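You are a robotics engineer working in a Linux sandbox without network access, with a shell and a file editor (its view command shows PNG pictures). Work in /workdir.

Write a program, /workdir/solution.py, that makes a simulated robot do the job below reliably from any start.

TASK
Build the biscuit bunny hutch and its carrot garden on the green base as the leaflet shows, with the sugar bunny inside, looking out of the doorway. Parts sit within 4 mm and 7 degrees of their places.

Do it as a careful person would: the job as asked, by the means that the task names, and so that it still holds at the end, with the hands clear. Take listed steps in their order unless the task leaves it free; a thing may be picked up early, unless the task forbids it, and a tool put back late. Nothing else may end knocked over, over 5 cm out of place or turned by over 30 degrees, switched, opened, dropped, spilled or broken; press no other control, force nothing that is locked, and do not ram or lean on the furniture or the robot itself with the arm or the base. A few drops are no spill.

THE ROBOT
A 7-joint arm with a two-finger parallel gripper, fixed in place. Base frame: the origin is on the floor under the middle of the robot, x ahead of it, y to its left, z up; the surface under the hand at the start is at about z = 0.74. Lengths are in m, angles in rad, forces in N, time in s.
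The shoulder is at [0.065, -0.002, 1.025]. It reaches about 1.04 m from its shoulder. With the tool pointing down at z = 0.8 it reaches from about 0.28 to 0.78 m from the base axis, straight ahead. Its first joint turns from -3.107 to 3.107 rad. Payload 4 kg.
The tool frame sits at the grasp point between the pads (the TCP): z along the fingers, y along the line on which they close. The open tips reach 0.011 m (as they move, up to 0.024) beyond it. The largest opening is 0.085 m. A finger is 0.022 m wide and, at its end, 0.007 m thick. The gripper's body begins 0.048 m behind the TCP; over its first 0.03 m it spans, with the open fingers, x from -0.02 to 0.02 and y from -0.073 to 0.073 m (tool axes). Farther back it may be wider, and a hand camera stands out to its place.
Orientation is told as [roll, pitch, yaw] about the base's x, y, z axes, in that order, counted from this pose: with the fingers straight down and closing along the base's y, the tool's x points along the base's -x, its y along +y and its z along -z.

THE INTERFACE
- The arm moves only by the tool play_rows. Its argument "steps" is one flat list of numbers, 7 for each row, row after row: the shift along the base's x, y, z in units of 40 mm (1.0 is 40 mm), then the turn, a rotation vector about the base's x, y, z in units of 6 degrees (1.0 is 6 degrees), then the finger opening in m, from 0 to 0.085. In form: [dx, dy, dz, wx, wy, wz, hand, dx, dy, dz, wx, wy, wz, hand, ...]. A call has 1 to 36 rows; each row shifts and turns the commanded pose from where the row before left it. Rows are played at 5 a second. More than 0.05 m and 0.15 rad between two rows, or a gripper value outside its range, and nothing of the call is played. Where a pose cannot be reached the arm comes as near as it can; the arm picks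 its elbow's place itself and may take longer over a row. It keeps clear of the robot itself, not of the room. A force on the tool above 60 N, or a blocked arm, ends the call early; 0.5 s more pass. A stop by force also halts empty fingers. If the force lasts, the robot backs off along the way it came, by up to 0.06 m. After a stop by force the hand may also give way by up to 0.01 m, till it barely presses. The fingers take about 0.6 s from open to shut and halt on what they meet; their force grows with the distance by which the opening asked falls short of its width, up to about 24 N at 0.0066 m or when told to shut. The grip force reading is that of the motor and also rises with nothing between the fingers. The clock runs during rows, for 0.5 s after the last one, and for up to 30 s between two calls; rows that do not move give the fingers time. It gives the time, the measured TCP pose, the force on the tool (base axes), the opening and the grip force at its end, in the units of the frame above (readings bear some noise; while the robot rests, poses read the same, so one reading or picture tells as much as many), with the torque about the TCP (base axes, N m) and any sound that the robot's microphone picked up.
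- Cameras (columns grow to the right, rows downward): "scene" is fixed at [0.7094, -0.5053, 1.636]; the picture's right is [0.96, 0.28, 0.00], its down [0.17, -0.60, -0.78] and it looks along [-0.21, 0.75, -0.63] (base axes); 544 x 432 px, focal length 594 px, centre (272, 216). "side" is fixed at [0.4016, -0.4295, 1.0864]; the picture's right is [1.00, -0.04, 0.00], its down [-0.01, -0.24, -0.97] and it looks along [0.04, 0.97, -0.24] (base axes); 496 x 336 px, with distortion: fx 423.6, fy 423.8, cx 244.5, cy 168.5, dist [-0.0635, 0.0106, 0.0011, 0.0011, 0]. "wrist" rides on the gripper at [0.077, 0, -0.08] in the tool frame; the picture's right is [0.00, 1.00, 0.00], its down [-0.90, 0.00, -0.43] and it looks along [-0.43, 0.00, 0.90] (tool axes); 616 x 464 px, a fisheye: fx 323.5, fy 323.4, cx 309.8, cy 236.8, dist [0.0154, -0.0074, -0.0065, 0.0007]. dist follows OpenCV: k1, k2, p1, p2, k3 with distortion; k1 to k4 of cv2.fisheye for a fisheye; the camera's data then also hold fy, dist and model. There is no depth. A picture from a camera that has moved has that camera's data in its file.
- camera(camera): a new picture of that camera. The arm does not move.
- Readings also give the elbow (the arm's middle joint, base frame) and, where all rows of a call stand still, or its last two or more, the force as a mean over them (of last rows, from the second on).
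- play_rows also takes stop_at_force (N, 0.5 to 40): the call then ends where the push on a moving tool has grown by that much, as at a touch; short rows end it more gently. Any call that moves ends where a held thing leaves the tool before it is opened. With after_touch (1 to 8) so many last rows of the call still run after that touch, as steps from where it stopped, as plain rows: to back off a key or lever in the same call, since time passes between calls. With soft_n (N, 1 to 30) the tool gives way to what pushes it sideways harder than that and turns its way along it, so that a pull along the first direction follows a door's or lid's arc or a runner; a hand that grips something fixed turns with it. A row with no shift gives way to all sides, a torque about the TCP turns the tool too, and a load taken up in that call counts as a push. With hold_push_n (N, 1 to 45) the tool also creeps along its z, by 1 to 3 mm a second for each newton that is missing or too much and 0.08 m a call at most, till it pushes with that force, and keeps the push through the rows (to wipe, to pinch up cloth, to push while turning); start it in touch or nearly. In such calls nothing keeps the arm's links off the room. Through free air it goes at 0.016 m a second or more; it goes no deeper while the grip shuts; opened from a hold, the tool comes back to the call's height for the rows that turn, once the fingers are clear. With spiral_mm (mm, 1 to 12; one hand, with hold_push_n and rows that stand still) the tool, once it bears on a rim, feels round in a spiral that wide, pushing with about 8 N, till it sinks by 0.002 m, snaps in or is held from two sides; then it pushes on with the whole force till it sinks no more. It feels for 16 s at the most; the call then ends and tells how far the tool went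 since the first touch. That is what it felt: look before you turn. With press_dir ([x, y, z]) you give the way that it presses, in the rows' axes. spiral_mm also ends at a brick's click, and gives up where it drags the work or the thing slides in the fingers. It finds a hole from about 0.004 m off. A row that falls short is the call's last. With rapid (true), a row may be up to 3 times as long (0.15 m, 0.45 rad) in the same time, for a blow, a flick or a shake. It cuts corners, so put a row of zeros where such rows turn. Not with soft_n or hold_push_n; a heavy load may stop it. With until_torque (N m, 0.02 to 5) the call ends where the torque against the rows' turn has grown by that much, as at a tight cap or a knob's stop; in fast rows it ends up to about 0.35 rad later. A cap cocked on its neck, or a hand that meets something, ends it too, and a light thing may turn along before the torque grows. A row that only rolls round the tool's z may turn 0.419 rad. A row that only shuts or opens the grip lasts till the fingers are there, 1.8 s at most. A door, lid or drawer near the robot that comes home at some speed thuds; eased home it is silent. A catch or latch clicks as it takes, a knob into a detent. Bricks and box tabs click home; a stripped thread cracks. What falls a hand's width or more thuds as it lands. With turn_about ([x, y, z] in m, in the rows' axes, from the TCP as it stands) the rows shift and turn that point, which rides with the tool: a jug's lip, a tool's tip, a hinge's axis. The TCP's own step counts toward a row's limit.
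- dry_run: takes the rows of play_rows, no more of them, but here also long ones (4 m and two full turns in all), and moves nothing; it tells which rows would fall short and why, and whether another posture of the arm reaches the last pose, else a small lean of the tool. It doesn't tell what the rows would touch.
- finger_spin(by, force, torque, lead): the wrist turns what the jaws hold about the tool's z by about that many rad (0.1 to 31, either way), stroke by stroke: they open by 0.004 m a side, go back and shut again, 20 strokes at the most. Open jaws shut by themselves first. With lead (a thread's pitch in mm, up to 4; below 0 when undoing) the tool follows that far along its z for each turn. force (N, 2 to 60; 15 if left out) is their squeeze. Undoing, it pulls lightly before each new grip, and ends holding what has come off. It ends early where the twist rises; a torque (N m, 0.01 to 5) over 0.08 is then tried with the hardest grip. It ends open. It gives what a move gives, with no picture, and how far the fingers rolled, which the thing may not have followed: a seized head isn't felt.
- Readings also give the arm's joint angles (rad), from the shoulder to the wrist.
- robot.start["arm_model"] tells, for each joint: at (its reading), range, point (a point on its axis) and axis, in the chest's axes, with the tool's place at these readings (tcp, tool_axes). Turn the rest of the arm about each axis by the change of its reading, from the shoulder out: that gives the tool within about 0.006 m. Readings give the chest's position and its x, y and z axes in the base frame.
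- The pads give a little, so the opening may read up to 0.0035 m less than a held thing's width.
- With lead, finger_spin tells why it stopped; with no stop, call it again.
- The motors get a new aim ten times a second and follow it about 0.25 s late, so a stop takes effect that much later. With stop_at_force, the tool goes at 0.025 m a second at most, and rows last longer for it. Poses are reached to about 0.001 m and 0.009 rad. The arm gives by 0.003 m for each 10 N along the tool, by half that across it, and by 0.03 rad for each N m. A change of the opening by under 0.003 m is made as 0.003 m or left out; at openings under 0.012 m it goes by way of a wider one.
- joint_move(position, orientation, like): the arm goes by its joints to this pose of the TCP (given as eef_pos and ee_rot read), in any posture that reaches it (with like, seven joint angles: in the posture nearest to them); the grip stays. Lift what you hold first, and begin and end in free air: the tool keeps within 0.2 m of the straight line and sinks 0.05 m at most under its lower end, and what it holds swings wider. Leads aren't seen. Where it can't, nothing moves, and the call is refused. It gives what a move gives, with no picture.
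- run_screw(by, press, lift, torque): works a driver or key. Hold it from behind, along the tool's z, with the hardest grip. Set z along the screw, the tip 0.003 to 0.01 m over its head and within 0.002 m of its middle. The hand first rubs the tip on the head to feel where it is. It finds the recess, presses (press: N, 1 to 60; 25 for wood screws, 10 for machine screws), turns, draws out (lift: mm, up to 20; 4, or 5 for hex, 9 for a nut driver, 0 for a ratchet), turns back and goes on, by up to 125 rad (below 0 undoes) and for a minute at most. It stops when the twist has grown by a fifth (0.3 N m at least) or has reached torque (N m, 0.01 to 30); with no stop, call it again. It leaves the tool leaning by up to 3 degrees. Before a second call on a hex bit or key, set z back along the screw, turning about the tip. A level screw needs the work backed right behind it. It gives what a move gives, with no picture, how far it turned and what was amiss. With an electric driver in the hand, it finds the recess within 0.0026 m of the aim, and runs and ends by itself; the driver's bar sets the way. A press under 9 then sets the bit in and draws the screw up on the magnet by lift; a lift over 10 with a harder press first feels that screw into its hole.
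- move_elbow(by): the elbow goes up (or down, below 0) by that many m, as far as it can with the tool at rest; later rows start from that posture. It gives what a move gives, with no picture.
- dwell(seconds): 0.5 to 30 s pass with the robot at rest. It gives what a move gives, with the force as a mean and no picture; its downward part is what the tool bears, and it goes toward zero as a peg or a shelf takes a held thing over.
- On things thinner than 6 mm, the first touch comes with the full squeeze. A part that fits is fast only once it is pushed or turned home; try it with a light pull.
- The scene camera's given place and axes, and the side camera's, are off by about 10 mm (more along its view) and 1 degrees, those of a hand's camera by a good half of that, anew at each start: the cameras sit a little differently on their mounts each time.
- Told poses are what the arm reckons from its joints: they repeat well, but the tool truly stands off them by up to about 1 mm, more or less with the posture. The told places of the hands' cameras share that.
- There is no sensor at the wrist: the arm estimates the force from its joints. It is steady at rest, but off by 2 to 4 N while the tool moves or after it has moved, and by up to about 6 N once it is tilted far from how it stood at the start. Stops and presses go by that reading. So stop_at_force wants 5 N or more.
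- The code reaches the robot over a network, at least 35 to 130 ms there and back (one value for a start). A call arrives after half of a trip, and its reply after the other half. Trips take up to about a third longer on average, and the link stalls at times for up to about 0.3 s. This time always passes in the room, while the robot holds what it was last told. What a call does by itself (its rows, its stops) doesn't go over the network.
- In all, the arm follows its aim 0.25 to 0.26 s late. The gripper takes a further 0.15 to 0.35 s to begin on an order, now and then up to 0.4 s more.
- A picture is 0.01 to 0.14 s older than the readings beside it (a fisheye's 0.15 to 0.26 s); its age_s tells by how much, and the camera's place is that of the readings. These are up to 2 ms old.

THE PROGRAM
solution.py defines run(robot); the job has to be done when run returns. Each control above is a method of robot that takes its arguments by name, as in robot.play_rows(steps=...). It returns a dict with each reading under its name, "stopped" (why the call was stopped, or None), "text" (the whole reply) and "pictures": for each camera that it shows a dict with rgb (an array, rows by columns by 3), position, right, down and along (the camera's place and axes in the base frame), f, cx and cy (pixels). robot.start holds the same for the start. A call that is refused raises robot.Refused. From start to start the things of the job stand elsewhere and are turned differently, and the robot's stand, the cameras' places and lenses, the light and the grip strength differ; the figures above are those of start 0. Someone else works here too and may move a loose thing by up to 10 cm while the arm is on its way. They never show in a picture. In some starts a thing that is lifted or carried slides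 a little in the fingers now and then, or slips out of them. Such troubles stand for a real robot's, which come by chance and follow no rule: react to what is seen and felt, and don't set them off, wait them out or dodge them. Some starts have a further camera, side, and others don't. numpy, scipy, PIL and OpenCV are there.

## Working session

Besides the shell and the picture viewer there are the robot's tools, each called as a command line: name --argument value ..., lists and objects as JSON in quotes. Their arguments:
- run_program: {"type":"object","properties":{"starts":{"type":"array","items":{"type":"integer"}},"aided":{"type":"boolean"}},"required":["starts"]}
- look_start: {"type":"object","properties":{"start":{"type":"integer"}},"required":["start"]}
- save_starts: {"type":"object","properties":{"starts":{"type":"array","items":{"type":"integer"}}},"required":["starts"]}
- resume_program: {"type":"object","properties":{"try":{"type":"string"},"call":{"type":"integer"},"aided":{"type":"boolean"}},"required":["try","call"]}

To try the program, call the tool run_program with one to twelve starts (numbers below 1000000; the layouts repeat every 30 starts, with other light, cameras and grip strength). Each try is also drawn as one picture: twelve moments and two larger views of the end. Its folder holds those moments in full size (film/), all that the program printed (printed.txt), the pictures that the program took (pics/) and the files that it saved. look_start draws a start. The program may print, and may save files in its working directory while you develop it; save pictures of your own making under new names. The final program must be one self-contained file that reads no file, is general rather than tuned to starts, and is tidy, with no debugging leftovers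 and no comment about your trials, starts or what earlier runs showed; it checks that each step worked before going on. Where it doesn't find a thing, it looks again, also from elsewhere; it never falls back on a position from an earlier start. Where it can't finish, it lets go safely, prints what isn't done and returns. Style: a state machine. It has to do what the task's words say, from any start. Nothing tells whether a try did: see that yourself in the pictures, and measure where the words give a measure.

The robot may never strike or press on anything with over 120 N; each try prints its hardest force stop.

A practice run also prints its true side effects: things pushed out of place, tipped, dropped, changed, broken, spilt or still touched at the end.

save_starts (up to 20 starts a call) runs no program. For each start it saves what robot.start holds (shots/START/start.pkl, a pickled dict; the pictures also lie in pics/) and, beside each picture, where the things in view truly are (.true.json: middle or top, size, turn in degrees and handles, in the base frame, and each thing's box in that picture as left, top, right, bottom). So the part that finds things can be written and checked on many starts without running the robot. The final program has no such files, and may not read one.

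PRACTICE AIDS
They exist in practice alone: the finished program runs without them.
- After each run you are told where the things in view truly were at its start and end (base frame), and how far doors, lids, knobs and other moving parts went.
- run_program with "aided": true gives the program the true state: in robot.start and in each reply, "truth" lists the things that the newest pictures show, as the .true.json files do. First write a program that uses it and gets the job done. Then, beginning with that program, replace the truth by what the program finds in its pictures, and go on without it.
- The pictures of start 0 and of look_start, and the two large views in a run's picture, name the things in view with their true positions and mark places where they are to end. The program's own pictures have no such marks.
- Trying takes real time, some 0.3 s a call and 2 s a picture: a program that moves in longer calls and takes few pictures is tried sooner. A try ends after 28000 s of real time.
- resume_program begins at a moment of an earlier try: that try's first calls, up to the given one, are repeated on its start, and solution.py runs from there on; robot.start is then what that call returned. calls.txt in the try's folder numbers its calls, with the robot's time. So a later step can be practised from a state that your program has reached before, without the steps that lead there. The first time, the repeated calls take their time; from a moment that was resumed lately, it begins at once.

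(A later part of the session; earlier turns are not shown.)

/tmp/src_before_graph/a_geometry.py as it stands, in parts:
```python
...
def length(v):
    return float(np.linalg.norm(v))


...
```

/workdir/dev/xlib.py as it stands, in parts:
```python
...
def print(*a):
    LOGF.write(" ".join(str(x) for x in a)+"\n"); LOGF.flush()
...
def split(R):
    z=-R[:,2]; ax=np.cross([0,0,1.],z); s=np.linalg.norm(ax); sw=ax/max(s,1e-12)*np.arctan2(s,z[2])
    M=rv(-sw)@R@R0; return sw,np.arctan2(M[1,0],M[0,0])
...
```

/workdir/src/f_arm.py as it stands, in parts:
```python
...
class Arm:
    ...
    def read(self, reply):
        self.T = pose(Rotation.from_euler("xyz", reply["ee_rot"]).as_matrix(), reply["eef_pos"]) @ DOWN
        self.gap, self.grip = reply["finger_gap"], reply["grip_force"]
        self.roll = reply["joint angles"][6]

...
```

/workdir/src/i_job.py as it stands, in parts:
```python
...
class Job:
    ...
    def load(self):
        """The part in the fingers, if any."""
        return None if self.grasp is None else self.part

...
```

```bash
cd /workdir && cat src/i*.py; cat dev/wrap.py
```

```text
# ---------------------------------------------------------------------------------------------
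# The job
# ---------------------------------------------------------------------------------------------

# The points of the table (mm from the base) that a survey looks at, with the camera's bearing, slant and distance
OVERVIEWS = [(40, -60, 0, 25, 330), (-160, -70, 0, 25, 330), (-20, 0, 0, 10, 200), (300, -70, 0, 25, 330),
             (320, -40, -90, 15, 330), (120, -150, -90, 20, 330), (30, 0, -90, 0, 220), (-200, -120, -90, 15, 330),
             (-230, -70, 180, 25, 330), (0, 0, 180, 35, 220), (0, -100, 180, 25, 330), (270, -70, 180, 25, 330)]
WALL_RACK_SPOT = (-0.235, -0.03, 0.04)
# Where a part is tried in turn, in mm along and across its slot; one try is well aside, to feel the rim's height
PROBES = [(0, 0), (1.4, 0), (-1.4, 0), (0, 1.2), (0, -1.2), (0, 4), (0, 0), (2.8, 0), (-2.8, 0), (1.2, 1.2),
          (-1.2, -1.2), (4.3, 0), (-4.3, 0), (0, 2.4), (0, -2.4), (6, 0), (-6, 0), (1.2, -1.2), (-1.2, 1.2), (0, 0)]
# How far (mm) the foot of a panel that tips is set over, from one try to the next
NUDGES = (1, -2, 1.5, -1)
SAG = 8.5 * MM
TOUCH = 7
PATIENCE = 14


class Job:
    """The state machine. Each state is a method that does its work and returns the next state.

    part: the part in work; place: where it belongs; target: where it goes next; origin: where it came from
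    stance: how the hand stands at it; grasp: how it is held, while it is
    """

    def __init__(self, robot):
        self.robot, self.arm = robot, Arm(robot)
        self.scene = self.white = self.mount = self.lost_at = None
        self.part = self.place = self.target = self.origin = self.stance = self.grasp = None
        self.doubts, self.shorts, self.leans = [], [], []
        self.setbacks, self.reviewed = 0, False

    def run(self):
        state = self.find_base
        while state is not None:
            _state(self, state)  #DEV
            try:
                state = state()
            except (Interrupted, self.robot.Refused) as trouble:
                if isinstance(trouble, Dropped):
                    self.lose()
                state = self.setback(trouble, self.recover)

    def setback(self, reason, state):
        """Counts something that went wrong, and passes on to a state while patience lasts."""
        _note("   SETBACK", str(reason)[:120])  #DEV
        self.setbacks += 1
        if self.setbacks <= PATIENCE:
            return state
        if self.setbacks == PATIENCE + 1:
            print(f"Giving up: {reason}.")
        return self.give_up if self.setbacks <= PATIENCE + 5 else self.report

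    # ---- Moving and looking

    @property
    def load(self):
        """The part in the fingers, if any."""
        return None if self.grasp is None else self.part

    def go(self, goal, opening=None):
        """Goes to a pose by a clear way. The fingers narrow before they set out, and widen once there."""
        arm = self.arm
        if opening is not None and opening < arm.opening:
            arm.set_opening(opening)
        shapes = [(fingers(max(arm.opening, arm.gap)), pose()), (WRIST, pose())]
        if self.load:
            shapes.append((self.part.kind.shape, inverse(self.grasp.T)))
        way = plan_way(arm.T, arm.roll, goal, shapes, self.scene.obstacles(self.load))
        if way is None:
            raise Interrupted("there is no clear way")
        arm.follow(way)
        if opening is not None and opening > arm.opening:
            arm.set_opening(opening)

    def look(self):
        """A view from where the hand is."""
        picture, hand = self.arm.snap()
        if self.load:
            self.part.T = self.arm.T @ inverse(self.grasp.T)
            hand.append(self.part.thing)
        view = View(picture, self.white, hand)
        if self.mount is not None:
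            view.T = view.told @ self.mount
        _seen(self, view)  #DEV
        return view

    def look_from(self, poses):
        """The views from those of the poses that exist."""
        views = []
        for T in poses:
            if T is not None:
                self.go(T, None if self.load else WIDE_OPEN)
                views.append(self.look())
        return views

    def look_closely(self, point, angles=(90, -30, 210), nearest=0.17):
        """Views of a point, looking toward these angles from the base's x; from all round if none are given."""
        bearings = [heading(self.scene.base) + angle * DEG for angle in angles]
        return self.look_from(plan_view(self.scene, point, [bearing], self.arm.roll, nearest) for bearing in bearings)

    def look_across(self):
        """A view of the part from the side, across the way that the camera sees it from the stance."""
        across = np.arctan2(*self.stance.held[1::-1, 1])
        return self.look_from([plan_view(self.scene, self.part.centre, (across, across + np.pi), self.arm.roll)])

    def overviews(self, spots):
        """Poses that look at spots of the table; each setback shifts them a little, for a fresh look."""
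        base, aside = self.scene.base, 0.02 * min(self.setbacks, 1) * ray_toward(2.4 * self.setbacks, np.pi / 2)
        return [plan_overview(self.scene, carry(base, (u * MM, v * MM, 16 * MM)) + aside, heading(base) + bearing * DEG,
                              slant * DEG, distance * MM) for u, v, bearing, slant, distance in spots]

    # ---- Finding things

    def find_base(self):
        """Gets a rough place from the fixed camera, or else from above, and makes sure of it from close by."""
        middle = np.array([0.4, 0.1])
        view = View(self.robot.camera(camera="scene")["pictures"]["scene"])
        score, base = spot_base(view, middle, 0.75, 5 * MM)
        if score < 0.2 or self.setbacks % 2:
            bearing = (0.8, 0.1, 1.4, -0.6)[self.setbacks // 2 % 4]
            high = turn(z=bearing) @ shift(0.42, 0, TABLE + 0.42) @ DOWN
            self.arm.follow([within_reach(T) for T in sweep_to(self.arm.T, high, self.arm.roll)])
            score, base = spot_base(self.look(), middle, 0.75, 5 * MM)
        if score > 0.2:
            self.scene = Scene(base)
            for view in self.look_from(self.overviews(OVERVIEWS[:1])):
                score, base = spot_base(view, base[:3, 3], 0.25, 3 * MM)
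                if score > 0.3:
                    self.scene = Scene(base)
                    return self.survey
        return self.setback("the base is not to be seen", self.find_base)

    def survey(self):
        """Looks over the whole table, and closely where a part was lost, and finds all that is on it."""
        scene = self.scene
        views = self.look_from(self.overviews(OVERVIEWS))
        views += self.look_closely(carry(scene.base, WALL_RACK_SPOT), [90], 0.26)
        if self.lost_at is not None:
            views += self.look_closely(self.lost_at, nearest=0.24)
        if self.mount is None:
            self.white = np.median([view.white for view in views], 0)
            for view in views:
                view.balance(self.white)
            scene.base, self.mount = calibrate(scene.base, views)
        else:
            scene.find_base_again(views)
        scene.take_stock(views, self.load)
        _stock(self, views)  #DEV
        if self.load:
            return self.carry_over
        self.doubts = scene.doubtful(views)
        return self.choose

    def choose(self):
        """Picks the next place in the leaflet's order, and the part for it."""
        scene = self.scene
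        if self.doubts:
            self.part = self.doubts.pop()
            return self.inspect
        step = next((step for step in STEPS if not all(map(scene.part_at, step))), None)
        if not self.reviewed and (step is None or (step is ROOF_STEP and not any(map(scene.part_at, step)))):
            return self.review
        if step is None:
            return self.leave
        parts = [part for part in scene.parts if part.kind is step[0].kind and part.place is None and not part.is_stuck]
        if not parts:
            return self.setback(f"there is no {step[0].kind.name} to be had", self.survey)
        self.part, self.place, self.stance = best_pair(scene, parts, [place for place in step if not scene.part_at(place)])
        return self.locate

    def locate(self):
        """Looks at the part from close by, from all round if it has to be seen in full."""
        part, scene = self.part, self.scene
        in_full = part.kind is BUNNIES or part.is_askew or self.stance is None
        part.views = self.look_closely(part.centre) if in_full else self.look_across()
        if not scene.confirm(part):
            return self.setback(f"the {part.kind.name} is not where it was", self.survey)
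        if self.place is None:
            return self.approach
        if scene.is_in_place(part, self.place):
            part.place, self.reviewed = self.place, False
            return self.choose
        above = scene.lying_over(self.place)
        if above:
            self.part, self.place, self.stance = above, None, None
            return self.locate
        return self.approach

    def approach(self):
        """Brings the fingers over the part and looks at it once more."""
        part, scene = self.part, self.scene
        stance, self.target = plan_route(scene, part, self.place)
        if stance is None:
            part.is_stuck = True
            return self.setback(f"the {part.kind.name} cannot be taken", self.choose)
        _plan(self, stance)  #DEV
        self.go(stance.clear, stance.opening)
        part.views.append(self.look())
        before = part.T
        if not scene.confirm(part):
            return self.setback(f"the {part.kind.name} has moved", self.survey)
        self.stance = stance = stance.moved(part.T @ inverse(before))
        if not self.arm.is_at(stance.clear, 15 * MM, 12 * DEG) or stance.crowding(scene.obstacles(part)) == np.inf:
            return self.setback("the fingers have no room", self.approach)
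        return self.pick

    # ---- Handling parts

    def holds(self):
        """Whether the fingers have stopped on the part. Under the lightest squeeze that doesn't show."""
        grasp = self.stance.grasp
        return self.arm.opening + min(grasp.squeeze - 1.8 * MM, 0.6 * MM) < self.arm.gap < grasp.width + 3 * MM

    def lose(self):
        """Forgets the part that was held; it has to be found anew, most likely below the hand."""
        if self.load:
            self.scene.parts.remove(self.part)
            self.lost_at = np.r_[self.arm.T[:2, 3], TABLE + 20 * MM]
        self.grasp = None

    def tighten(self):
        """Shuts the fingers that stand around the part."""
        arm, stance = self.arm, self.stance
        if stance.lean:
            arm.set_opening(stance.grasp.width + SLACK)
            arm.settle(arm.T @ inverse(stance.loose) @ stance.held)
        arm.set_opening(stance.grasp.width - stance.grasp.squeeze)
        _note("   gap %.1f grip %.1f" % (arm.gap / MM, arm.grip))  #DEV

    def loosen(self):
        """Opens the fingers just enough to free the part."""
        arm, stance = self.arm, self.stance
        self.grasp = None
        arm.set_opening(stance.grasp.width + SLACK)
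        if stance.lean:
            arm.settle(arm.T @ inverse(stance.held) @ stance.loose)
        arm.set_opening(stance.opening)

    def withdraw(self):
        """Draws the open fingers back, the way that they would come."""
        arm, stance = self.arm, self.stance
        arm.follow(line(arm.T, within_reach(arm.T @ inverse(stance.loose) @ stance.clear), 8 * MM))

    def pick(self):
        """Takes the part, and lifts it; a panel that leans in a slot is first set upright."""
        arm, stance, part = self.arm, self.stance, self.part
        arm.settle(stance.clear)
        if arm.feel(line(stance.clear, stance.loose, 6 * MM), TOUCH + 1):
            arm.follow(line(arm.T, stance.clear, 10 * MM))
            return self.setback("the fingers met something", self.locate)
        arm.settle(stance.loose)
        self.tighten()
        if not self.holds():
            self.loosen()
            self.withdraw()
            return self.setback("the fingers did not get the part", self.survey)
        self.grasp, part.place, self.lost_at, self.shorts, self.leans = stance.grasp, None, None, [], []
        slotted = part.kind in PANEL_KINDS and tilt(stance.T) < SLOT_LEAN
        T = leaned_in_slot(stance.T, 0) if slotted else stance.T
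        self.origin = Place("where it was", part.kind, (0, 0, 0), 10 * slotted, inverse(self.scene.base) @ T)
        if slotted and abs(lean_of(stance.T)) > 2.5 * DEG:
            stance = stance.moved(T @ inverse(stance.T))
            arm.follow(line(arm.T, stance.held, 3 * MM))
        arm.follow(line(arm.T, stance.lifted(30 * MM), 5 * MM))
        return self.carry_over

    def carry_over(self):
        """Takes the part over its target, and sees whether the base is still where it was."""
        scene, part, target = self.scene, self.part, self.target
        stance = Stop(scene, part, target).stance(self.grasp)[0]
        if stance is None:
            return self.setback("the part cannot be put in as it is held", self.put_back)
        self.go(stance.lifted(target.depth + 16 * MM))
        if not self.holds():
            return self.setback("the part is lost", self.recover)
        before = scene.base
        if target in PLACES + SPARE_SLOTS and not scene.confirm_base([self.look()], part):
            return self.setback("the base has moved", self.survey)
        self.stance = stance.moved(scene.base @ inverse(before))
        return self.put

    def lower(self, entry, bottom):
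        """Goes down by feel; tells by how much a touch stopped the part short of its place."""
        arm = self.arm
        arm.settle(entry, self.grasp.T)
        touched = arm.feel(line(entry, raised(bottom, -MM), 3 * MM), TOUCH)
        _note("   put", touched, _r(np.r_[(arm.T[:3, 3] - self.stance.held[:3, 3]) @ self.stance.T[:3, :3], 0, 0, 0])[:3])  #DEV
        return arm.T[2, 3] - bottom[2, 3] if touched else 0.0

    def put(self):
        """Lowers the part. It may hang low in the fingers; if it stops higher still, it is tried a little aside."""
        arm, stance, target = self.arm, self.stance, self.target
        along_slot, across_slot = np.multiply(PROBES[len(self.shorts)], MM)
        aside = shift(*carry(turn(z=heading(stance.T)), (along_slot, across_slot, 0)))
        short = self.lower(aside @ stance.lifted(arm.T[2, 3] - stance.held[2, 3]), aside @ stance.held)
        self.shorts.append(short)
        if short < max(SAG, max(self.shorts) - 7 * MM) or (target is self.origin and len(self.shorts) > 5):
            return self.release
        arm.follow(line(arm.T, aside @ stance.lifted(short + target.depth + 3 * MM), 6 * MM))
        if len(self.shorts) % 5 or target is self.origin:
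            return self.put
        return self.setback("the part does not go in", self.carry_over if len(self.shorts) < len(PROBES) else self.put_back)

    def put_back(self):
        """Takes the part back to where it came from or, if it can't go there, sets it down where it is."""
        arm = self.arm
        if self.target is not self.origin:
            self.target, self.shorts = self.origin, []
            return self.carry_over
        arm.feel(line(arm.T, raised(arm.T, TABLE - arm.T[2, 3]), 4 * MM), TOUCH)
        self.loosen()
        self.withdraw()
        self.scene.parts.remove(self.part)
        return self.setback("the part had to be set down", self.survey)

    def release(self):
        """Frees the part. The fingers stay around a panel till it is seen to stand by itself."""
        part, scene, target = self.part, self.scene, self.target
        part.T = raised(self.stance.T, scene.goal(target)[2, 3] - self.stance.T[2, 3])
        part.place, self.reviewed = target if target in PLACES else None, False
        self.loosen()
        if part.kind in PANEL_KINDS and target.depth and len(self.leans) < len(NUDGES):
            part.views = [self.look()]
            if scene.confirm(part, IN_PLACE) and abs(lean_of(part.T)) > 2 * DEG:
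                self.leans.append(lean_of(part.T))
                return self.reseat
        self.withdraw()
        return self.check if part.place else self.setback(f"the {part.kind.name} is not yet in its place", self.choose)

    def reseat(self):
        """Takes a panel that tips again, and sets its foot over a little within the slot."""
        arm, stance = self.arm, self.stance
        self.tighten()
        self.grasp, self.part.place = stance.grasp, None
        seated = shift(*stance.T[:3, 1] * np.sign(self.leans[0]) * NUDGES[len(self.leans) - 1] * MM) @ arm.T
        arm.follow([raised(arm.T, 3 * MM)])
        self.lower(raised(seated, 3 * MM), seated)
        return self.release

    # ---- Checking

    def check(self):
        """Makes sure that the part just put stands in its place."""
        part, scene = self.part, self.scene
        part.views = [self.look()]
        if part.kind is BUNNIES:
            part.views += self.look_closely(part.centre, [90])
        elif part.place in ON_HUTCH:
            part.views += self.look_closely(part.centre, [180 if part.place.T[0, 2] > 0 else 0])
        return self.choose if scene.confirm(part, IN_PLACE) and scene.is_in_place(part, part.place) else self.inspect

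    def inspect(self):
        """Looks from all round at a part that seems to be off its place. If it is, it has to be put again."""
        part, scene = self.part, self.scene
        part.views = self.look_closely(part.centre)
        scene.confirm_base(part.views)
        seen = scene.confirm(part)
        if seen and scene.is_in_place(part, part.place):
            return self.choose
        name, part.place = part.place.name, None
        return self.setback(f"{name} is off its place", self.choose if seen else self.survey)

    def review(self):
        """Looks all round what has been built, before the roof closes it in and when it is finished."""
        scene = self.scene
        views = self.look_closely(carry(scene.base, (0, 0, 0.05)), (90, 10, 170), 0.22)
        if not scene.confirm_base(views):
            return self.setback("the base has moved", self.survey)
        self.doubts, self.reviewed = scene.doubtful(views), True
        return self.choose

    # ---- Endings

    def recover(self):
        """After a move that ended early: backs off upward, and takes the job up again."""
        arm = self.arm
        if self.load and not self.holds():
            self.lose()
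        if not self.load and arm.gap > arm.opening + 0.6 * MM:
            arm.set_opening(arm.gap + RELEASE_ROOM)
        arm.feel(line(arm.T, within_reach(raised(arm.T, 0.04)), 5 * MM), 2 * TOUCH)
        if self.mount is None:
            return self.find_base
        return self.carry_over if self.load else self.survey

    def give_up(self):
        return self.put_back if self.load else self.leave

    def leave(self):
        """Takes the hand well away from the work."""
        if self.scene is not None:
            self.go(within_reach(shift(*carry(self.scene.base, (0, -0.2, 0.26))) @ turn(z=heading(self.arm.T @ DOWN)) @ DOWN))
        return self.report

    def report(self):
        missing = [place.name for place in PLACES if self.scene is None or self.scene.part_at(place) is None]
        print("Not in place: " + ", ".join(missing) if missing else "The hutch and its garden are built.")


def run(robot):
    Job(robot).run()


import pickle as _pickle, time as _time, traceback as _tb
_run = run
_LOG = open("dev.txt", "w")
_SNAPS = []
_LIMIT = 99
class _Stop(Exception): pass
np.set_printoptions(linewidth=200, precision=1, suppress=True)
def _note(*a):
    _LOG.write(" ".join(str(x) for x in a) + "\n"); _LOG.flush()
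def _r(v): return (np.asarray(v) / MM_DEG).round(1) + 0.0
def _snap(job):
    sc = job.scene
    return dict(call=len(PROXY.calls), state=_state.now, white=job.white, mount=job.mount, tool=job.arm.T, gap=job.arm.gap, grasp=job.grasp and job.grasp.T,
                base=sc and sc.base, part=sc and job.part in sc.parts and sc.parts.index(job.part), place=job.place and PLACES.index(job.place) if job.place in PLACES else None,
                parts=sc and [(p.kind.name, p.T, PLACES.index(p.place) if p.place in PLACES else None) for p in sc.parts],
                fixtures=sc and [([k.shape for k in FIXTURE_KINDS].index(s), T) for s, T in sc.fixtures])
def _state(job, state):
    _state.now, _state.job = state.__name__, job
    if _state.now == "pick": _FAULT.arm(job)
    if _state.now == "choose" and sum(p.place is not None for p in job.scene.parts) >= _LIMIT: raise _Stop()
    _SNAPS.append(dict(_snap(job), what="state"))
    _note("%s %s [%d] t%.0f cpu%.0f" % (state.__name__, job.part.kind.name if job.part and state.__name__ == "locate" else "", len(PROXY.calls), PROXY.time, _time.process_time()))
def _true(part, T=None):
    T = part.T if T is None else T
    ts = [t for t in PROXY.truth or [] if t["name"] == part.kind.name]
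    if not ts: return ""
    c = part.kind.centre(T); t = min(ts, key=lambda t: length(c - t["centre"]))
    half = 360 if part.kind is BUNNIES else 180
    dy = 0 if part.kind is CARROTS else (heading(T) / DEG - t["yaw"] + half / 2) % half - half / 2
    return "err %s y%.0f t%.0f/%d" % (((c - t["centre"]) / MM).round(0) + 0.0, dy, tilt(T) / DEG, t["tilt"])
def _seen(job, view):
    _SNAPS.append(dict(_snap(job), what="view"))
    if job.load: _note("     held", _true(job.part))
def _off(sc, part, place, goal, angle):
    d = (part.centre - part.kind.centre(goal)) @ sc.base[:3, :3]
    if length(d) < 0.02: _note("   off %s" % place.name, _r(np.r_[d, angle, 0, 0])[:4])
def _plan(job, a):
    b, c = Stop(job.scene, job.part, job.target).stance(a.grasp)
    _note("   plan %.1f+%.1f to %s slant %.0f/%.0f lean %.1f/%.1f open %.0f roll %.1f/%.1f" % (a.cost, c, job.target.name, 180 - tilt(a.held) / DEG, 180 - tilt(b.held) / DEG, a.lean / DEG, b.lean / DEG, a.opening / MM, posture(a.held)[2], posture(b.held)[2]))
def _confirmed(scene, part, T, share, last):
    _note("   fit %s %.2f %.2f" % (part.kind.name[-6:], share, last), _r(offset(part.T, T)), _true(part, T), "face %.1f" % face_evidence(T[None], part.views)[0] if part.kind is BUNNIES else "")
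def _stock(job, views):
    sc = job.scene; truth = PROXY.all
    s = "   stock fix %s" % "".join(str(sum(sh is k.shape for sh, _ in sc.fixtures)) for k in FIXTURE_KINDS)
    for k in PART_KINDS:
        ps = [p for p in sc.parts if p.kind is k]; ts = [t for t in truth.get(k.name, [])]
        s += " %s:%s" % (k.name[-4:], ",".join("%.0f" % (min(length(p.centre - t["centre"]) for t in ts) / MM) if ts else "?" for p in ps if p.place is None))
    _note(s, "door", [round(float(DOORWAY_GABLES.telltale(p.T, views)), 2) for p in sc.parts if p.kind in PANEL_KINDS[:2]])
_DROP = {}
class _Fault:
    """Practice only: opens the fingers in mid-carry to exercise the recovery."""
    rng = at = None; count = 0
    def arm(s, job):
        if s.rng is None: s.rng = np.random.default_rng(int(abs(job.mount[:3, 3]).sum() * 1e9) + _DROP.get("seed", 0))
        p = _DROP.get(job.part.kind.name.split()[-1], 0)
        s.at = s.rng.random() if s.rng.random() < p and s.count < _DROP.get("most", 3) and job.target in PLACES and not getattr(s, "just", False) else None
        s.just = s.at is not None
    def rows(s, kw):
        job = getattr(_state, "job", None)
        if s.at is None or _state.now != "carry_over" or not job.load: return False
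        rows = np.reshape(kw["steps"], (-1, 7)).copy(); i = int(s.at * max(len(rows) - 3, 1))
        rows[i:, 6] = min(job.grasp.width + .007, .085); rows = np.vstack([rows[:i + 3], [[0] * 6 + [rows[-1, 6]]] * 3])
        kw["steps"] = rows.ravel().tolist(); s.at = None; s.count += 1
        _note("   FORCED", job.part.kind.name, i); return True
_FAULT = _Fault()
class _Proxy:
    def __init__(s, robot):
        s.robot, s.start, s.Refused, s.calls = robot, robot.start, robot.Refused, []
        s.truth, s.time, s.all = robot.start.get("truth"), 0, {}
    def __getattr__(s, name):
        def call(**kw):
            forced = name == "play_rows" and _FAULT.rows(kw)
            try: reply = getattr(s.robot, name)(**kw)
            except s.robot.Refused as e:
                s.calls.append((name, kw, e.args)); _note("REFUSED", name, e); raise
            if forced: reply = dict(reply, stopped="forced: the held thing left the tool")
            slim = dict(reply); slim["pictures"] = {c: {k: v for k, v in p.items() if k != "rgb"} for c, p in (reply.get("pictures") or {}).items()}
            s.calls.append((name, kw, slim)); s.time = reply.get("time", s.time)
            if name == "camera" and reply.get("truth"):
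                s.truth = reply["truth"]
                for t in s.truth: s.all.setdefault(t["name"], []).append(t); s.all[t["name"]] = s.all[t["name"]][-60:]
            text = reply.get("text", "")
            if name != "dry_run" and reply.get("stopped") and ("stop_at_force" not in kw or "left" in reply["stopped"]): _note("     STOP", len(s.calls), reply["stopped"][:140])
            elif name != "dry_run" and reply.get("stopped"): _note("     stop", reply["stopped"][:60])
            for l in text.split("\n"):
                if "sound" in l or "heard" in l: _note("     SOUND", l[:120])
            return reply
        return call
def run(robot):
    global PROXY
    PROXY = _Proxy(robot)
    try: _run(PROXY)
    except _Stop: pass
    except Exception:
        _note(_tb.format_exc()); raise
    finally:
        _pickle.dump(dict(start=robot.start, calls=PROXY.calls, snaps=_SNAPS), open("calls.pkl", "wb"))
```

```bash
cd /workdir && cat dev/ov.sh dev/show.sh; cat dev/dv.py; grep -n "force" runs/020_start221/dev.txt | head -20
```

```text
#!/bin/sh
for r in /workdir/runs/$1*; do printf "== %s: " ${r#*start}; grep -E "SETBACK|FORCED|^reseat" $r/dev.txt | sed -e 's/ *SETBACK //' -e 's/the //g' -e 's/marzipan //; s/biscuit //; s/sugar //; s/wafer //' -e 's/forced: held.*//' -e 's/stopped in row [0-9]*: //' -e 's/held thing left.*/SLIP/' -e 's/^reseat.*/reseat/' -e 's/is not yet in its place/staged/; s/there is no \(.*\) to be had/no \1/; s/cannot be taken/stuck/; s/  */ /g' | cut -c1-50 | grep . | uniq -c | awk '{n=$1; $1=""; printf "%s%s;", $0, (n>1?" x" n:"")}' | cut -c1-${2:-330}; done
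#!/bin/sh
# show.sh run pattern before after
sed -e 's/  */ /g' -e 's/ cpu[0-9]*//' -e 's/\[ /[/g' -e 's/\. / /g' -e 's/\.\]/]/g' -e 's/stopped in row//' /workdir/runs/*$1/dev.txt | grep -m${5:-1} -B${3:-12} -A${4:-12} -E "$2" | cut -c1-125 | awk '/^ /{printf "%s |", $0; next}{printf "\n%s:", $0}'; echo
import glob,pickle,sys,time,json
for _f in sorted(glob.glob('/workdir/src/[a-y]_*.py')): exec(compile(open(_f).read(),_f,'exec'))
from PIL import Image,ImageDraw
np.set_printoptions(linewidth=200,precision=2,suppress=True)
def loadlog(run,tags=None):
    L=pickle.load(open(f'/workdir/runs/{run}/log.pkl','rb'))
    w=np.median([View(l['pic']).white for l in L[:13] if l['cam']=='wrist'],0)
    V=[]
    for l in L:
        v=View(l['pic'],w,[(fingers(l['gap']),pose(l['R'],l['p']))]) if l['cam']=='wrist' else View(l['pic']); v.tool=pose(l['R'],l['p']) if l['cam']=='wrist' else None; v.tag=l['tag']; v.truth=l['truth']; v.rgb=l['pic']['rgb']; V.append(v)
    return V
def tpose(t,z=None):
    return shift(t['centre'][0],t['centre'][1],t['foot_top_z'][0] if z is None else z)@turn(z=t['yaw']*DEG)
def draw(view,items,others=(),sc=4,pad=14,size=None,gain=1.0,meas=True,full=False):
    O=[Outline(s,T,view,others) for s,T in items]
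    allp=np.vstack([view.project(carry(T,s.corners)) for s,T in items])
    lo=np.maximum(allp.min(0)-pad,0).astype(int); hi=np.minimum(allp.max(0)+pad,view.size).astype(int)
    if full or (hi<=lo+4).any(): lo=np.array([0,0]);hi=view.size
    if size: sc=size/max(hi-lo)
    im=Image.fromarray(np.clip(view.image*210*gain,0,255).astype(np.uint8)).crop((*lo,*hi)).resize(tuple(((hi-lo)*sc).astype(int)),Image.BICUBIC); d=ImageDraw.Draw(im)
    for o in O:
        if not len(o.span): continue
        uv=(view.project(o.points)-lo+0.5)*sc; m,s=o.measure(2)
        for (x,y),mm,ss in zip(uv,m,s):
            d.rectangle([x-.8,y-.8,x+.8,y+.8],fill=(0,255,255) if (ss>0.3 and abs(mm)<1.3) or not meas else (0,0,255))
    return im
def tile(ims,f,cols=3):
    w=max(i.size[0] for i in ims);h=max(i.size[1] for i in ims);W=Image.new('RGB',(w*cols,h*((len(ims)+cols-1)//cols)))
    for j,im in enumerate(ims): W.paste(im,((j%cols)*w,(j//cols)*h))
    W.save('/workdir/view/'+f)
def calibrated(run,n=13):
    V=loadlog(run); t=[t for t in V[0].truth if t['name']=='garden base'][0]; T,M=calibrate(tpose(t),V[:n])
    for v in V[n:]:
        if v.tool is not None: v.T=v.told@M
    return V,T,M
def rect(view,T,xr,yr,res=0.12,grid=10,y=0,gain=1.0,plane='xz'):
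    xs=np.arange(xr[0],xr[1],res); ys=np.arange(yr[1],yr[0],-res); X,Y=np.meshgrid(xs,ys)
    P=np.stack([X,0*X+y,Y] if plane=='xz' else [X,Y,0*X+y],-1)*MM; uv=view.project(carry(T,P)).astype(np.float32)
    im=cv2.remap(view.rgb,uv[...,0],uv[...,1],cv2.INTER_CUBIC); im=Image.fromarray(np.clip(im*1.5*gain,0,255).astype(np.uint8)); d=ImageDraw.Draw(im)
    for x in np.arange(np.ceil(xr[0]/grid),xr[1]/grid)*grid:
        d.text(((x-xr[0])/res-6,0),'%d'%x,fill=(255,255,0))
        for y in np.arange(np.ceil(yr[0]/grid),yr[1]/grid)*grid:
            a,b=(x-xr[0])/res,(yr[1]-y)/res; d.line([a-2,b,a+2,b],fill=(0,255,255)); d.line([a,b-2,a,b+2],fill=(0,255,255))
    for y in np.arange(np.ceil(yr[0]/grid),yr[1]/grid)*grid: d.text((0,(yr[1]-y)/res-5),'%d'%y,fill=(255,255,0))
    return im
def tf(V,name):
    out=[]
    for v in V:
        for t in (v.truth or []):
            if t['name']==name and not any(t['centre']==u['centre'] for u in out): out.append(t)
    return out
SC=np.array([MM,MM,MM,DEG,DEG,DEG])
def rundir(run):
    return run if run.startswith('/') else sorted(glob.glob(f'/workdir/runs/*{run}'))[-1]
def tool_of(r): return pose(Rotation.from_euler("xyz", r["ee_rot"]).as_matrix(), r["eef_pos"]) @ DOWN
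def loadcalls(run):
    d=rundir(run); L=pickle.load(open(d+'/calls.pkl','rb')); out=[]; last=L['start']; n=0
    for name,kw,r in L['calls']:
        if not isinstance(r,dict): continue
        if 'eef_pos' in r: last=r
        if name=='camera':
            for c,p in r['pictures'].items(): out.append((c,p,tool_of(last),last['finger_gap'],r.get('truth')))
    files={c:sorted(glob.glob(d+f'/pics/*_{c}.png'),key=lambda f:int(f.split('/')[-1].split('_')[0]))[1:] for c in ('wrist','scene','side')}
    res=[]
    for c,p,tool,gap,truth in out:
        f=files[c].pop(0); res.append(dict(cam=c,pic=p,file=f,tool=tool,gap=gap,truth=truth,n=int(f.split('/')[-1].split('_')[0])))
    return L,res
def mkview(l,white=None):
    p=dict(l['pic']); p['rgb']=np.array(Image.open(l['file']).convert('RGB'))
    v=View(p,white,[(fingers(l['gap']),l['tool'])]) if l['cam']=='wrist' else View(p)
    v.tool=l['tool'] if l['cam']=='wrist' else None; v.gap=l['gap']
    v.truth=l['truth']; v.rgb=p['rgb']; v.n=l['n']; return v
def survey(run,n=12,skip=0):
    L,P=loadcalls(run); P=[p for p in P if p['cam']=='wrist'][skip:skip+n]
    w=np.median([mkview(p).white for p in P],0); V=[mkview(p,w) for p in P]
    truth=L['start']['truth']; t=[t for t in truth if t['name']=='garden base'][0]
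    B,M=calibrate(tpose(t),V); return V,B,M,truth
SHAPES={'garden base':BASE,'window gable':WINDOW_GABLE,'doorway gable':DOORWAY_GABLE,'biscuit wall':WALL,'sugar fence':FENCE,'marzipan carrot':CARROT,'biscuit roof':ROOF,'wafer roll':ROLL,'sugar bunny':BUNNY}
def truth_pose(t):
    if t['name']=='wafer roll': return shift(*t['centre'])@turn(z=t['yaw']*DEG)@turn(x=90*DEG)
    return tpose(t)
def anysurvey(run):
    import os
    if run[:3] in('013','015'): return survey(run,13,1)
    if os.path.exists(rundir(run)+'/calls.pkl'): return survey(run)
    V,B,M=calibrated(rundir(run).split('/')[-1]); return V[:13],B,M,V[0].truth
RUNS=['start%d'%i for i in range(100,110)]
OLD=['008_start0','008_start7','008_start9','008_start13','009_start5','009_start14']
KD={k.name:k for k in PART_KINDS}
class Run:
    def __init__(s,run):
        s.dir=rundir(run); s.L,s.P=loadcalls(run); s.snaps=s.L['snaps']
        cams=[i+1 for i,c in enumerate(s.L['calls']) if c[0]=='camera']; s.pic=dict(zip(cams,s.P))
        s.views=[x for x in s.snaps if x['what']=='view']; s.last=s.snaps[-1]
    def view(s,x):
        v=mkview(s.pic[x['call']],s.last['white']); v.T=v.told@s.last['mount']; v.snap=x; return v
    def scene(s,x):
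        sc=Scene(x['base']); sc.fixtures=[(FIXTURE_KINDS[i].shape,T) for i,T in x['fixtures']]
        for n,T,pl in x['parts']:
            p=Part(KD[n],T); p.place=None if pl is None else PLACES[pl]; sc.parts.append(p)
        return sc
    def held(s,x): return x['parts'][x['part']] if x['grasp'] is not None else None
def surveys(R):
    out=[];cur=None
    for x in R.snaps:
        if x['what']=='state':
            if cur: out.append((cur,x))
            cur=[] if x['state']=='survey' else None
        elif cur is not None: cur.append(x)
    return [([R.view(x) for x in xs],after) for xs,after in out]
69:     stop stopped in row 10: the force on the tool changed by as much 
134:     STOP 205 forced: the held thing left the tool
135:   SETBACK forced: the held thing left the tool
173:     STOP 281 forced: the held thing left the tool
174:   SETBACK forced: the held thing left the tool
231:     STOP 382 forced: the held thing left the tool
232:   SETBACK forced: the held thing left the tool
261:     stop stopped in row 6: the force on the tool changed by as much a
264:     stop stopped in row 9: the force on the tool changed by as much a
267:     stop stopped in row 10: the force on the tool changed by as much 
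270:     stop stopped in row 8: the force on the tool changed by as much a
273:     stop stopped in row 8: the force on the tool changed by as much a
280:     stop stopped in row 7: the force on the tool changed by as much a
283:     stop stopped in row 7: the force on the tool changed by as much a
286:     stop stopped in row 6: the force on the tool changed by as much a
289:     stop stopped in row 9: the force on the tool changed by as much a
292:     stop stopped in row 6: the force on the tool changed by as much a
299:     stop stopped in row 4: the force on the tool changed by as much a
301:     STOP 493 stopped in row 1: the force on the tool passed its limit at 118 N (the readings are from after the stop); the commanded pose is now the meas
302:   SETBACK stopped in row 1: the force on the tool passed its limit at 118 N (the readings are from after the stop); the commanded 
```

```bash
cd /workdir && dev/ov.sh 020 | cut -c1-420
```

```text
== 213:  FORCED bunny 0; reseat; FORCED roll 11; roll is off its place; FORCED carrot 5; FORCED carrot 0;
== 214:  FORCED wall 1; FORCED wall 22; window gable is off its place; no wall; wall stuck; no wall; wall stuck; no wall; wall stuck; no wall; wall stuck; no wall; wall stuck; no wall; wall stuck;
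== 215:  SLIP x2; FORCED roll 7; no roll x12;
== 216:  FORCED roof 7; FORCED roof 23; no roof x13;
== 218:  FORCED bunny 4; bunny is not where it was x2; bunny stuck; no bunny; bunny stuck; no bunny; bunny stuck; no bunny; bunny stuck; no bunny; arm fell short; bunny stuck; no bunny; bunny stuck;
== 220:  FORCED roof 4; FORCED roll 9; FORCED carrot 3; FORCED carrot 10; there is no clear way x6; no carrot x5;
== 221:  FORCED roof 12; FORCED roll 8; FORCED carrot 26; part does not go in x2; force on tool passed its limit at 118 N (readings; a carrot is off its place; carrot stuck x2; no carrot; carrot stuck x2; no carrot; carrot stuck x2;
== 222:  part is lost; no window gable x14;
== 223:  FORCED bunny 21; FORCED carrot 8; there is no clear way; no carrot x12;
== 224:  FORCED roll 9; no roll x14;
== 225:  bunny stuck; no bunny; bunny stuck; no bunny; FORCED carrot 24; FORCED carrot 3; FORCED carrot 4; carrot stuck; no carrot; carrot stuck; no carrot; carrot stuck; no carrot; carrot stuck; no carrot;
== 227:  SLIP; arm fell short x14;
```

```bash
cd /workdir && dev/show.sh 020_start221 "118 N" 58 10 | cut -c1-400; cat dev/calls.py; python dev/calls.py 020_start221 486 495 "marzipan carrot"
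```

```text
 fit t roof 0.40 0.36 [-0.1 0 0.4 0.2 -0.4 -0.1] err [2 -1 0] y0 t33/32  | off a roof [1 0.7 0.6 1.1] | fit r roll 0.63 0.66 [-0.8 -0.1 0.1 0 -0.4 0 ] err [1 0 -1] y86 t90/152  | off the wafer roll [0.4 0.4 0.1 0.6] | fit carrot 0.37 0.44 [-0.1 0.5 0.6 -0.3 -0.6 0 ] err [0 0 1] y0 t0/0  | off a carrot [-0.4 -0.9 1 0.4] |
choose [418] t775:
locate marzipan carrot [418] t775: fit carrot 0.58 0.58 [0.3 -1 -0.5 -0.2 0 0 ] err [0 -1 0] y0 t0/0  |
approach [420] t792: plan 0.0+0.2 to a carrot slant 0/0 lean 0.0/0.0 open 28 roll 1.5/-1.9 | fit carrot 0.54 0.44 [-0.1 1.1 1.2 -0.2 0.1 0 ] err [1 0 1] y0 t1/0  |
pick [423] t798: gap 14.5 grip 11.2 |
carry_over [432] t810: held err [0 1 1] y0 t0/1 | base 0.75 2112 [-0.2 -0.1 -0.2 0 0 0 ] |
put [434] t817: stop  6: the force on the tool changed by as much a | put True [-0.2 0 20.4] |
put [439] t823: stop  9: the force on the tool changed by as much a | put True [0.4 -0.2 19.5] |
put [444] t830: stop  10: the force on the tool changed by as much  | put True [-2.2 -1.3 13.9] |
put [449] t836: stop  8: the force on the tool changed by as much a | put True [-0.4 1.1 14.7] |
put [454] t843: stop  8: the force on the tool changed by as much a | put True [-1.2 -2.9 15.1] | SETBACK the part does not go in |
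carry_over [459] t849: held err [-1 1 1] y0 t0/14 | base 0.74 2112 [-0.1 0.6 0.5 0 0 0 ] |
put [461] t851: stop  7: the force on the tool changed by as much a | put True [0 3.3 15.3] |
put [466] t858: stop  7: the force on the tool changed by as much a | put True [-0.8 -0.4 18.6] |
put [471] t864: stop  6: the force on the tool changed by as much a | put True [2.3 0.1 22.2] |
put [476] t870: stop  9: the force on the tool changed by as much a | put True [-4.6 -1.4 16.3] |
put [481] t876: stop  6: the force on the tool changed by as much a | put True [2 0.4 24.5] | SETBACK the part does not go in |
carry_over [486] t882: held err [-1 2 1] y0 t0/15 | base 0.72 2111 [-0.8 -0.3 0 0 0 0 ] |
put [488] t884: stop  4: the force on the tool changed by as much a | put True [-1.1 -2.6 23.9] | STOP 493  1: the force on the tool passed its limit at 118 N (the readings are from after the stop); the commanded pose is n | SETBACK  1: the force on the tool passed its limit at 118 N (the readings are from after the stop); the commanded  |
recover [493] t889:
carry_over [494] t892: held err [-1 2 0] y0 t0/20 | base 0.73 2107 [-0.2 -0.4 -0.3 0 0 0 ] |
put [496] t893: stop  7: the force on the tool changed by as much a | put True [5 0.8 14.9] |
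release [500] t898:
check [503] t903:
exec(open('/workdir/dev/dv.py').read())
L=pickle.load(open(rundir(sys.argv[1])+'/calls.pkl','rb')); a,b=int(sys.argv[2]),int(sys.argv[3]); ref=None
for i,(n,kw,r) in enumerate(L['calls'][a-1:b],a):
    if n=='camera':
        print(i,'camera',[(t['centre'],t['tilt'],t['yaw']) for t in r.get('truth',[]) if t['name']==(sys.argv[4] if sys.argv[4:] else '')]); continue
    T=tool_of(r); ref=T if ref is None else ref; S=np.reshape(kw['steps'],(-1,7))
    print(i,'rows',len(S),'ask %.1f'%(S[-1,6]/MM),'t%.1f'%r['time'],(offset(ref,T)/MM_DEG).round(1),'gap %.1f'%(r['finger_gap']/MM),'F',np.round(r['force'],1),(r['stopped'] or '')[:30])
486 rows 4 ask 11.8 t882.0 [0. 0. 0. 0. 0. 0.] gap 14.5 F [-1.5  0.4 -0.9] 
487 rows 8 ask 11.8 t884.2 [ 1.3  0.  12.6 -0.4 -0.4 -0.1] gap 14.5 F [-1.4  0.   1.4] 
488 camera [([0.361, 0.514, 0.793], 15, 39.0), ([0.387, 0.543, 0.767], 0, 103.0), ([0.606, 0.35, 0.763], 0, 120.0), ([0.359, 0.524, 0.767], 23, -74.0)]
489 rows 2 ask 11.8 t885.2 [ 0.8 -2.8 12.  -0.3  0.1 -0.6] gap 14.5 F [ 0.1 -1.1  1. ] 
490 rows 2 ask 11.8 t886.2 [ 1.3 -1.9 12.8  0.1 -0.5 -0.1] gap 14.5 F [ 0.1 -0.2 -1.8] 
491 rows 2 ask 11.8 t887.1 [ 1.4 -2.2 12.7 -0.3  0.1 -0.1] gap 14.5 F [-0.9 -0.2  0. ] 
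492 rows 10 ask 11.8 t888.5 [ 1.  -3.4 15.7 -0.3 -0.4  0. ] gap 14.5 F [-0.4  1.   1.4] stopped in row 4: the force on
493 rows 4 ask 11.8 t889.2 [ 1.2 -5.6 10.2 -0.1 -0.5  0. ] gap 14.9 F [0.3 0.8 0. ] stopped in row 1: the force on
494 rows 9 ask 11.8 t891.6 [  1.   -3.7 -26.3  -0.3  -0.3  -0.1] gap 14.9 F [-0.8  0.6 -0.8] 
495 rows 5 ask 11.8 t893.2 [ 0.5 -0.9 12.6 -0.4 -0.3 -0.1] gap 14.9 F [-1.   0.7  1.2] 
```

```bash
cd /workdir && dev/show.sh 020_start222 "part is lost" 10 8 | cut -c1-400; dev/show.sh 020_start227 "left the tool" 8 28 | cut -c1-330; dev/show.sh 020_start215 "left the tool" 4 12 2| cut -c1-330
```

```text
 off the bunny [-0.8 0.6 0.7 1.5] |
choose [61] t119:
locate window gable [61] t119: fit gable 0.51 0.51 [-0.3 0 0 0 0 -0.1] err [-1 1 0] y-1 t0/0  |
approach [63] t122: plan 0.1+0.1 to the window gable slant 10/10 lean 0.0/0.0 open 20 roll -1.9/-1.7 | fit gable 0.52 0.54 [0.1 -0.4 0.5 0 0 0 ] err [-1 1 0] y-1 t0/0  |
pick [67] t132: gap 3.9 grip 39.9 |
carry_over [74] t142: SETBACK the part is lost |
recover [75] t145:
survey [76] t147: SOUND heard: thud | base 0.79 28243 [0 -0.1 -0.2 0 0 0 ] | stock fix 11112 able:1 able: wall:0,1 ence:1,1,1 roof:1,1 roll:1 rrot:1,0,1,1 unny: door [1.0] | fit bunny 0.49 0.45 [-0.1 -0.5 0.2 -0.9 0.8 1.4] err [1 1 1] y1 t1/0 face 2.6 | off the bunny [-0.6 0.5 0.9 1 ] |
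choose [110] t213:

locate biscuit wall [114] t206: fit t wall 0.53 0.53 [0.3 -0.2 -0.2 0 0 0.3] err [-1 -1 -1] y0 t0/0  |
approach [117] t212: plan 0.9+0.8 to a side wall slant 30/30 lean 0.0/0.0 open 15 roll 1.7/-0.7 | fit t wall 0.59 0.68 [-0.1 0.4 0.5 0 0 -0.2] err [0 0 0] y0 t0/0  |
pick [120] t220: gap 6.4 grip 36.4 |
carry_over [129] t233: STOP 130  11: the held thing left the tool; the commanded pose is now the measured one | SETBACK  11: the held thing left the tool; the commanded pose is now the measured one |
recover [130] t236:
survey [131] t238: base 0.76 20685 [-0.1 -0.5 -0.6 0 0 0 ] | stock fix 11112 able:1 able: wall:1 ence:1,2,2 roof:1,1 roll:1 rrot:1,1,1,1 unny: door [0.62, 1.0] | fit gable 0.50 0.52 [1.7 0.1 -1.7 0.5 -1.1 0.3] err [0 0 0] y0 t0/0  | off the window gable [0.5 0 0.8 0.5] | fit t wall 0.48 0.44 [-0.1 -0.2 0.4 -0.4 -0.5 -0.8] err [-
choose [165] t304:
locate biscuit wall [165] t304: fit t wall 0.48 0.46 [-0.1 -0.1 0.2 -0.2 0 -0.1] err [0 -1 0] y13 t90/90  |
approach [172] t339: plan 1.9+1.5 to a side wall slant 50/40 lean 0.0/0.0 open 20 roll 2.7/-2.7 | fit t wall 0.51 0.59 [0 0.1 0.1 0.4 -0.1 -0.1] err [0 -1 0] y-35 t90/90  |
pick [175] t348: gap 6.4 grip 14.3 |
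carry_over [184] t362: held err [0 0 1] y-0 t0/0 | base 0.61 2728 [0.1 0 -0.2 0 0 0.3] |
put [187] t374: put False [0.8 0.2 1.9] |
release [190] t378: fit t wall 0.54 0.54 [-1.2 0.2 1 -0.5 0.5 0.5] err [0 -1 0] y1 t1/0  |
check [194] t384: fit t wall 0.48 0.48 [-0.2 -0.4 0.2 -0.3 0.2 -1.2] err [0 -1 0] y-1 t1/0  |
 fit bunny 0.56 0.56 [0 0 0.1 0.1 0.1 0.5] err [-1 -1 1] y1 t1/0 face 3.5 |
pick [39] t82: gap 25.2 grip 8.2 |
carry_over [48] t95: STOP 49  23: the held thing left the tool; the commanded pose is now the measured one | SETBACK  23: the held thing left the tool; the commanded pose is now the measured one |
recover [49] t100:
survey [50] t103: base 0.77 28360 [0.2 -0.1 -0.1 0 0 0 ] | stock fix 11112 able:1 able:1 wall:1,1 ence:1,5,4 roof:2,2 roll:1 rrot:0,1,2,1 unny:1 door [1.0, 0.17] |
choose [84] t166:
locate sugar bunny [84] t166: fit bunny 0.49 0.46 [0 0 0.8 0.1 -0.1 0 ] err [0 1 1] y-1 t0/0 face 2.0 |
approach [91] t199: plan 0.0+0.0 to the bunny slant 0/0 lean 0.0/0.0 open 39 roll 1.8/2.3 | fit bunny 0.51 0.55 [-0.1 -0.1 -0.1 -0.3 0 0.3] err [0 1 1] y-1 t1/0 face 3.4 |
pick [94] t207: gap 25.2 grip 8.1 |
```

```bash
cd /workdir && cat > dev/slips.py <<'E'
exec(open('/workdir/dev/dv.py').read())
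import os,re
for d in sorted(glob.glob('/workdir/runs/0[12]*')):
    if not os.path.exists(d+'/calls.pkl') or not os.path.exists(d+'/dev.txt'): continue
    t=open(d+'/dev.txt').read()
    if 'left the tool' not in t.replace('forced: the held thing left the tool','') and 'is lost' not in t: continue
    L=pickle.load(open(d+'/calls.pkl','rb')); C=L['calls']; last=None
    for i,(n,kw,r) in enumerate(C):
        if not isinstance(r,dict): continue
        if n=='play_rows':
            if r.get('stopped') and 'left the tool' in r['stopped'] and 'forced' not in r['stopped']:
                S=np.reshape(kw['steps'],(-1,7)); txt=[l for l in r['text'].split('\n') if 'sound' in l or 'heard' in l]
                print(d[-12:],i+1,r['stopped'][:18],len(S),'ask %.1f'%(S[0,6]*1e3),'z0 %.0f z1 %.0f'%((last['eef_pos'][2]-.74)*1e3,(r['eef_pos'][2]-.74)*1e3),'xy moved %.0f'%(1e3*length(np.subtract(r['eef_pos'][:2],last['eef_pos'][:2]))),txt)
            last=r
E
python dev/slips.py
```

```text
/013_start10 403 stopped in row 6:  9 ask 11.8 z0 76 z1 81 xy moved 164 []
/013_start13 204 stopped in row 5:  23 ask 11.7 z0 68 z1 167 xy moved 5 []
/014_start13 134 stopped in row 4:  4 ask 10.0 z0 32 z1 32 xy moved 0 []
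/014_start13 249 stopped in row 1:  4 ask 9.8 z0 34 z1 35 xy moved 1 []
015_start123 182 stopped in row 7:  15 ask 2.5 z0 130 z1 260 xy moved 8 []
015_start126 47 stopped in row 6:  7 ask 23.3 z0 33 z1 60 xy moved 0 []
015_start142 318 stopped in row 30: 32 ask 11.8 z0 75 z1 80 xy moved 208 []
019_start142 285 stopped in row 23: 32 ask 11.8 z0 76 z1 78 xy moved 246 []
s/019_start7 285 stopped in row 9:  12 ask 12.3 z0 69 z1 159 xy moved 135 ['heard: thud']
020_start215 49 stopped in row 23: 26 ask 23.3 z0 64 z1 93 xy moved 326 []
020_start215 261 stopped in row 14: 36 ask 12.3 z0 68 z1 158 xy moved 44 []
020_start227 130 stopped in row 11: 28 ask 2.8 z0 101 z1 132 xy moved 102 []
```

```bash
cd /workdir && python dev/calls.py 020_start222 62 80 "window gable"; grep -h "gap" runs/0[12]*/dev.txt | awk '$2<7.5{print $2}' | sort -n | uniq -c | tr '\n' ';'; echo; dev/show.sh 020_start227 "fell short" 8 6 | cut -c1-330; ls runs/020_start222
```

```text
62 rows 8 ask 85.0 t121.6 [0. 0. 0. 0. 0. 0.] gap 85.0 F [0.3 0.3 0.4] 
63 camera [([0.299, 0.684, 0.792], 0, -45.0)]
64 rows 4 ask 19.5 t123.7 [-0.1  0.  -0.3 -0.1 -0.  -0. ] gap 19.9 F [0.2 0.3 0.4] 
65 rows 36 ask 19.5 t131.5 [   2.4    8.1  -16.6    0.7    2.9 -113.9] gap 19.9 F [0.9 1.7 1.6] 
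66 rows 1 ask 19.5 t132.3 [   2.3    8.7  -16.9    0.6    2.7 -114. ] gap 19.9 F [0.8 1.7 1.6] 
67 camera [([0.299, 0.684, 0.792], 0, -45.0)]
68 rows 2 ask 19.5 t133.3 [   4.5    9.2  -18.     0.6    2.7 -114. ] gap 19.9 F [-0.3  1.   1.4] 
69 rows 2 ask 19.5 t134.3 [   4.3    9.2  -17.8    0.3    3.6 -114.4] gap 19.9 F [ 1.1 -0.4  0.8] 
70 rows 2 ask 19.5 t135.2 [   4.7    8.9  -18.1    0.4    3.1 -114.4] gap 19.9 F [ 0.6 -0.1  1. ] 
71 rows 8 ask 19.5 t137.6 [   5.7    7.7   27.5    0.4    3.  -114. ] gap 19.9 F [ 0.2 -0.5  1.1] 
72 rows 2 ask 19.5 t138.5 [   4.9    7.4   27.3    0.6    3.  -113.9] gap 19.9 F [0.2 0.1 0.9] 
73 rows 4 ask 2.5 t140.3 [   4.8    7.4   27.4    0.4    3.1 -114.4] gap 3.9 F [0.  0.5 0.7] 
74 rows 8 ask 2.5 t142.4 [   6.3   13.3   -3.1    0.5    2.8 -113.9] gap 3.1 F [ 0.1  0.9 -0.4] 
75 rows 10 ask 2.5 t145.1 [ -93.3 -114.3  -29.9    0.6    3.1 -114.8] gap 3.1 F [ 1.  -1.1  0.4] 
76 rows 9 ask 2.5 t147.4 [ -91.6 -105.9  -68.3    0.6    3.1 -114.8] gap 3.1 F [ 0.7  1.1 -1.3] 
77 rows 31 ask 2.5 t154.2 [  -3.8 -146.7 -143.3    8.1   -8.8   64.6] gap 3.1 F [-0.3  1.2  0.3] 
78 rows 4 ask 85.0 t156.4 [  -3.9 -146.7 -143.     8.1   -8.8   64.6] gap 85.0 F [-0.4  1.2  0.8] 
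79 camera [([0.307, 0.587, 0.806], 81, 135.0)]
80 rows 9 ask 85.0 t158.8 [  87.9   26.6 -102.1    8.4   -9.    64.5] gap 85.0 F [ 0.9 -0.7  1.2] 
      1 3.6;      1 3.9;      2 4.1;      3 4.3;      1 4.4;      2 4.5;      3 4.7;      5 4.8;      3 5.0;      1 5.2;      6 5.3;      8 5.5;     11 5.6;     10 5.9;     20 6.0;     11 6.1;      9 6.3;     19 6.4;     11 6.5;      3 6.6;     38 6.7;     41 6.8;     12 6.9;      1 7.0;      3 7.1;      1 7.2;      1 7.3;

check [194] t384: fit t wall 0.48 0.48 [-0.2 -0.4 0.2 -0.3 0.2 -1.2] err [0 -1 0] y-1 t1/0  | off a side wall [-0.2 -1 1.3 1.3] |
choose [195] t384:
locate doorway gable [195] t384: fit gable 0.47 0.47 [-0.1 -0.2 0.7 0 0 0.1] err [-1 -1 0] y0 t0/0  |
approach [198] t395: plan 0.1+0.0 to the doorway gable slant 0/0 lean 0.0/0.0 open 20 roll 1.1/1.4 | SETBACK the arm fell short |
recover [200] t401:
survey [201] t402: SETBACK the arm fell short |
recover [202] t403:
survey [203] t404: SETBACK the arm fell short |
calls.pkl
calls.txt
dev.txt
film
film.png
pics
printed.txt
solution.py
```

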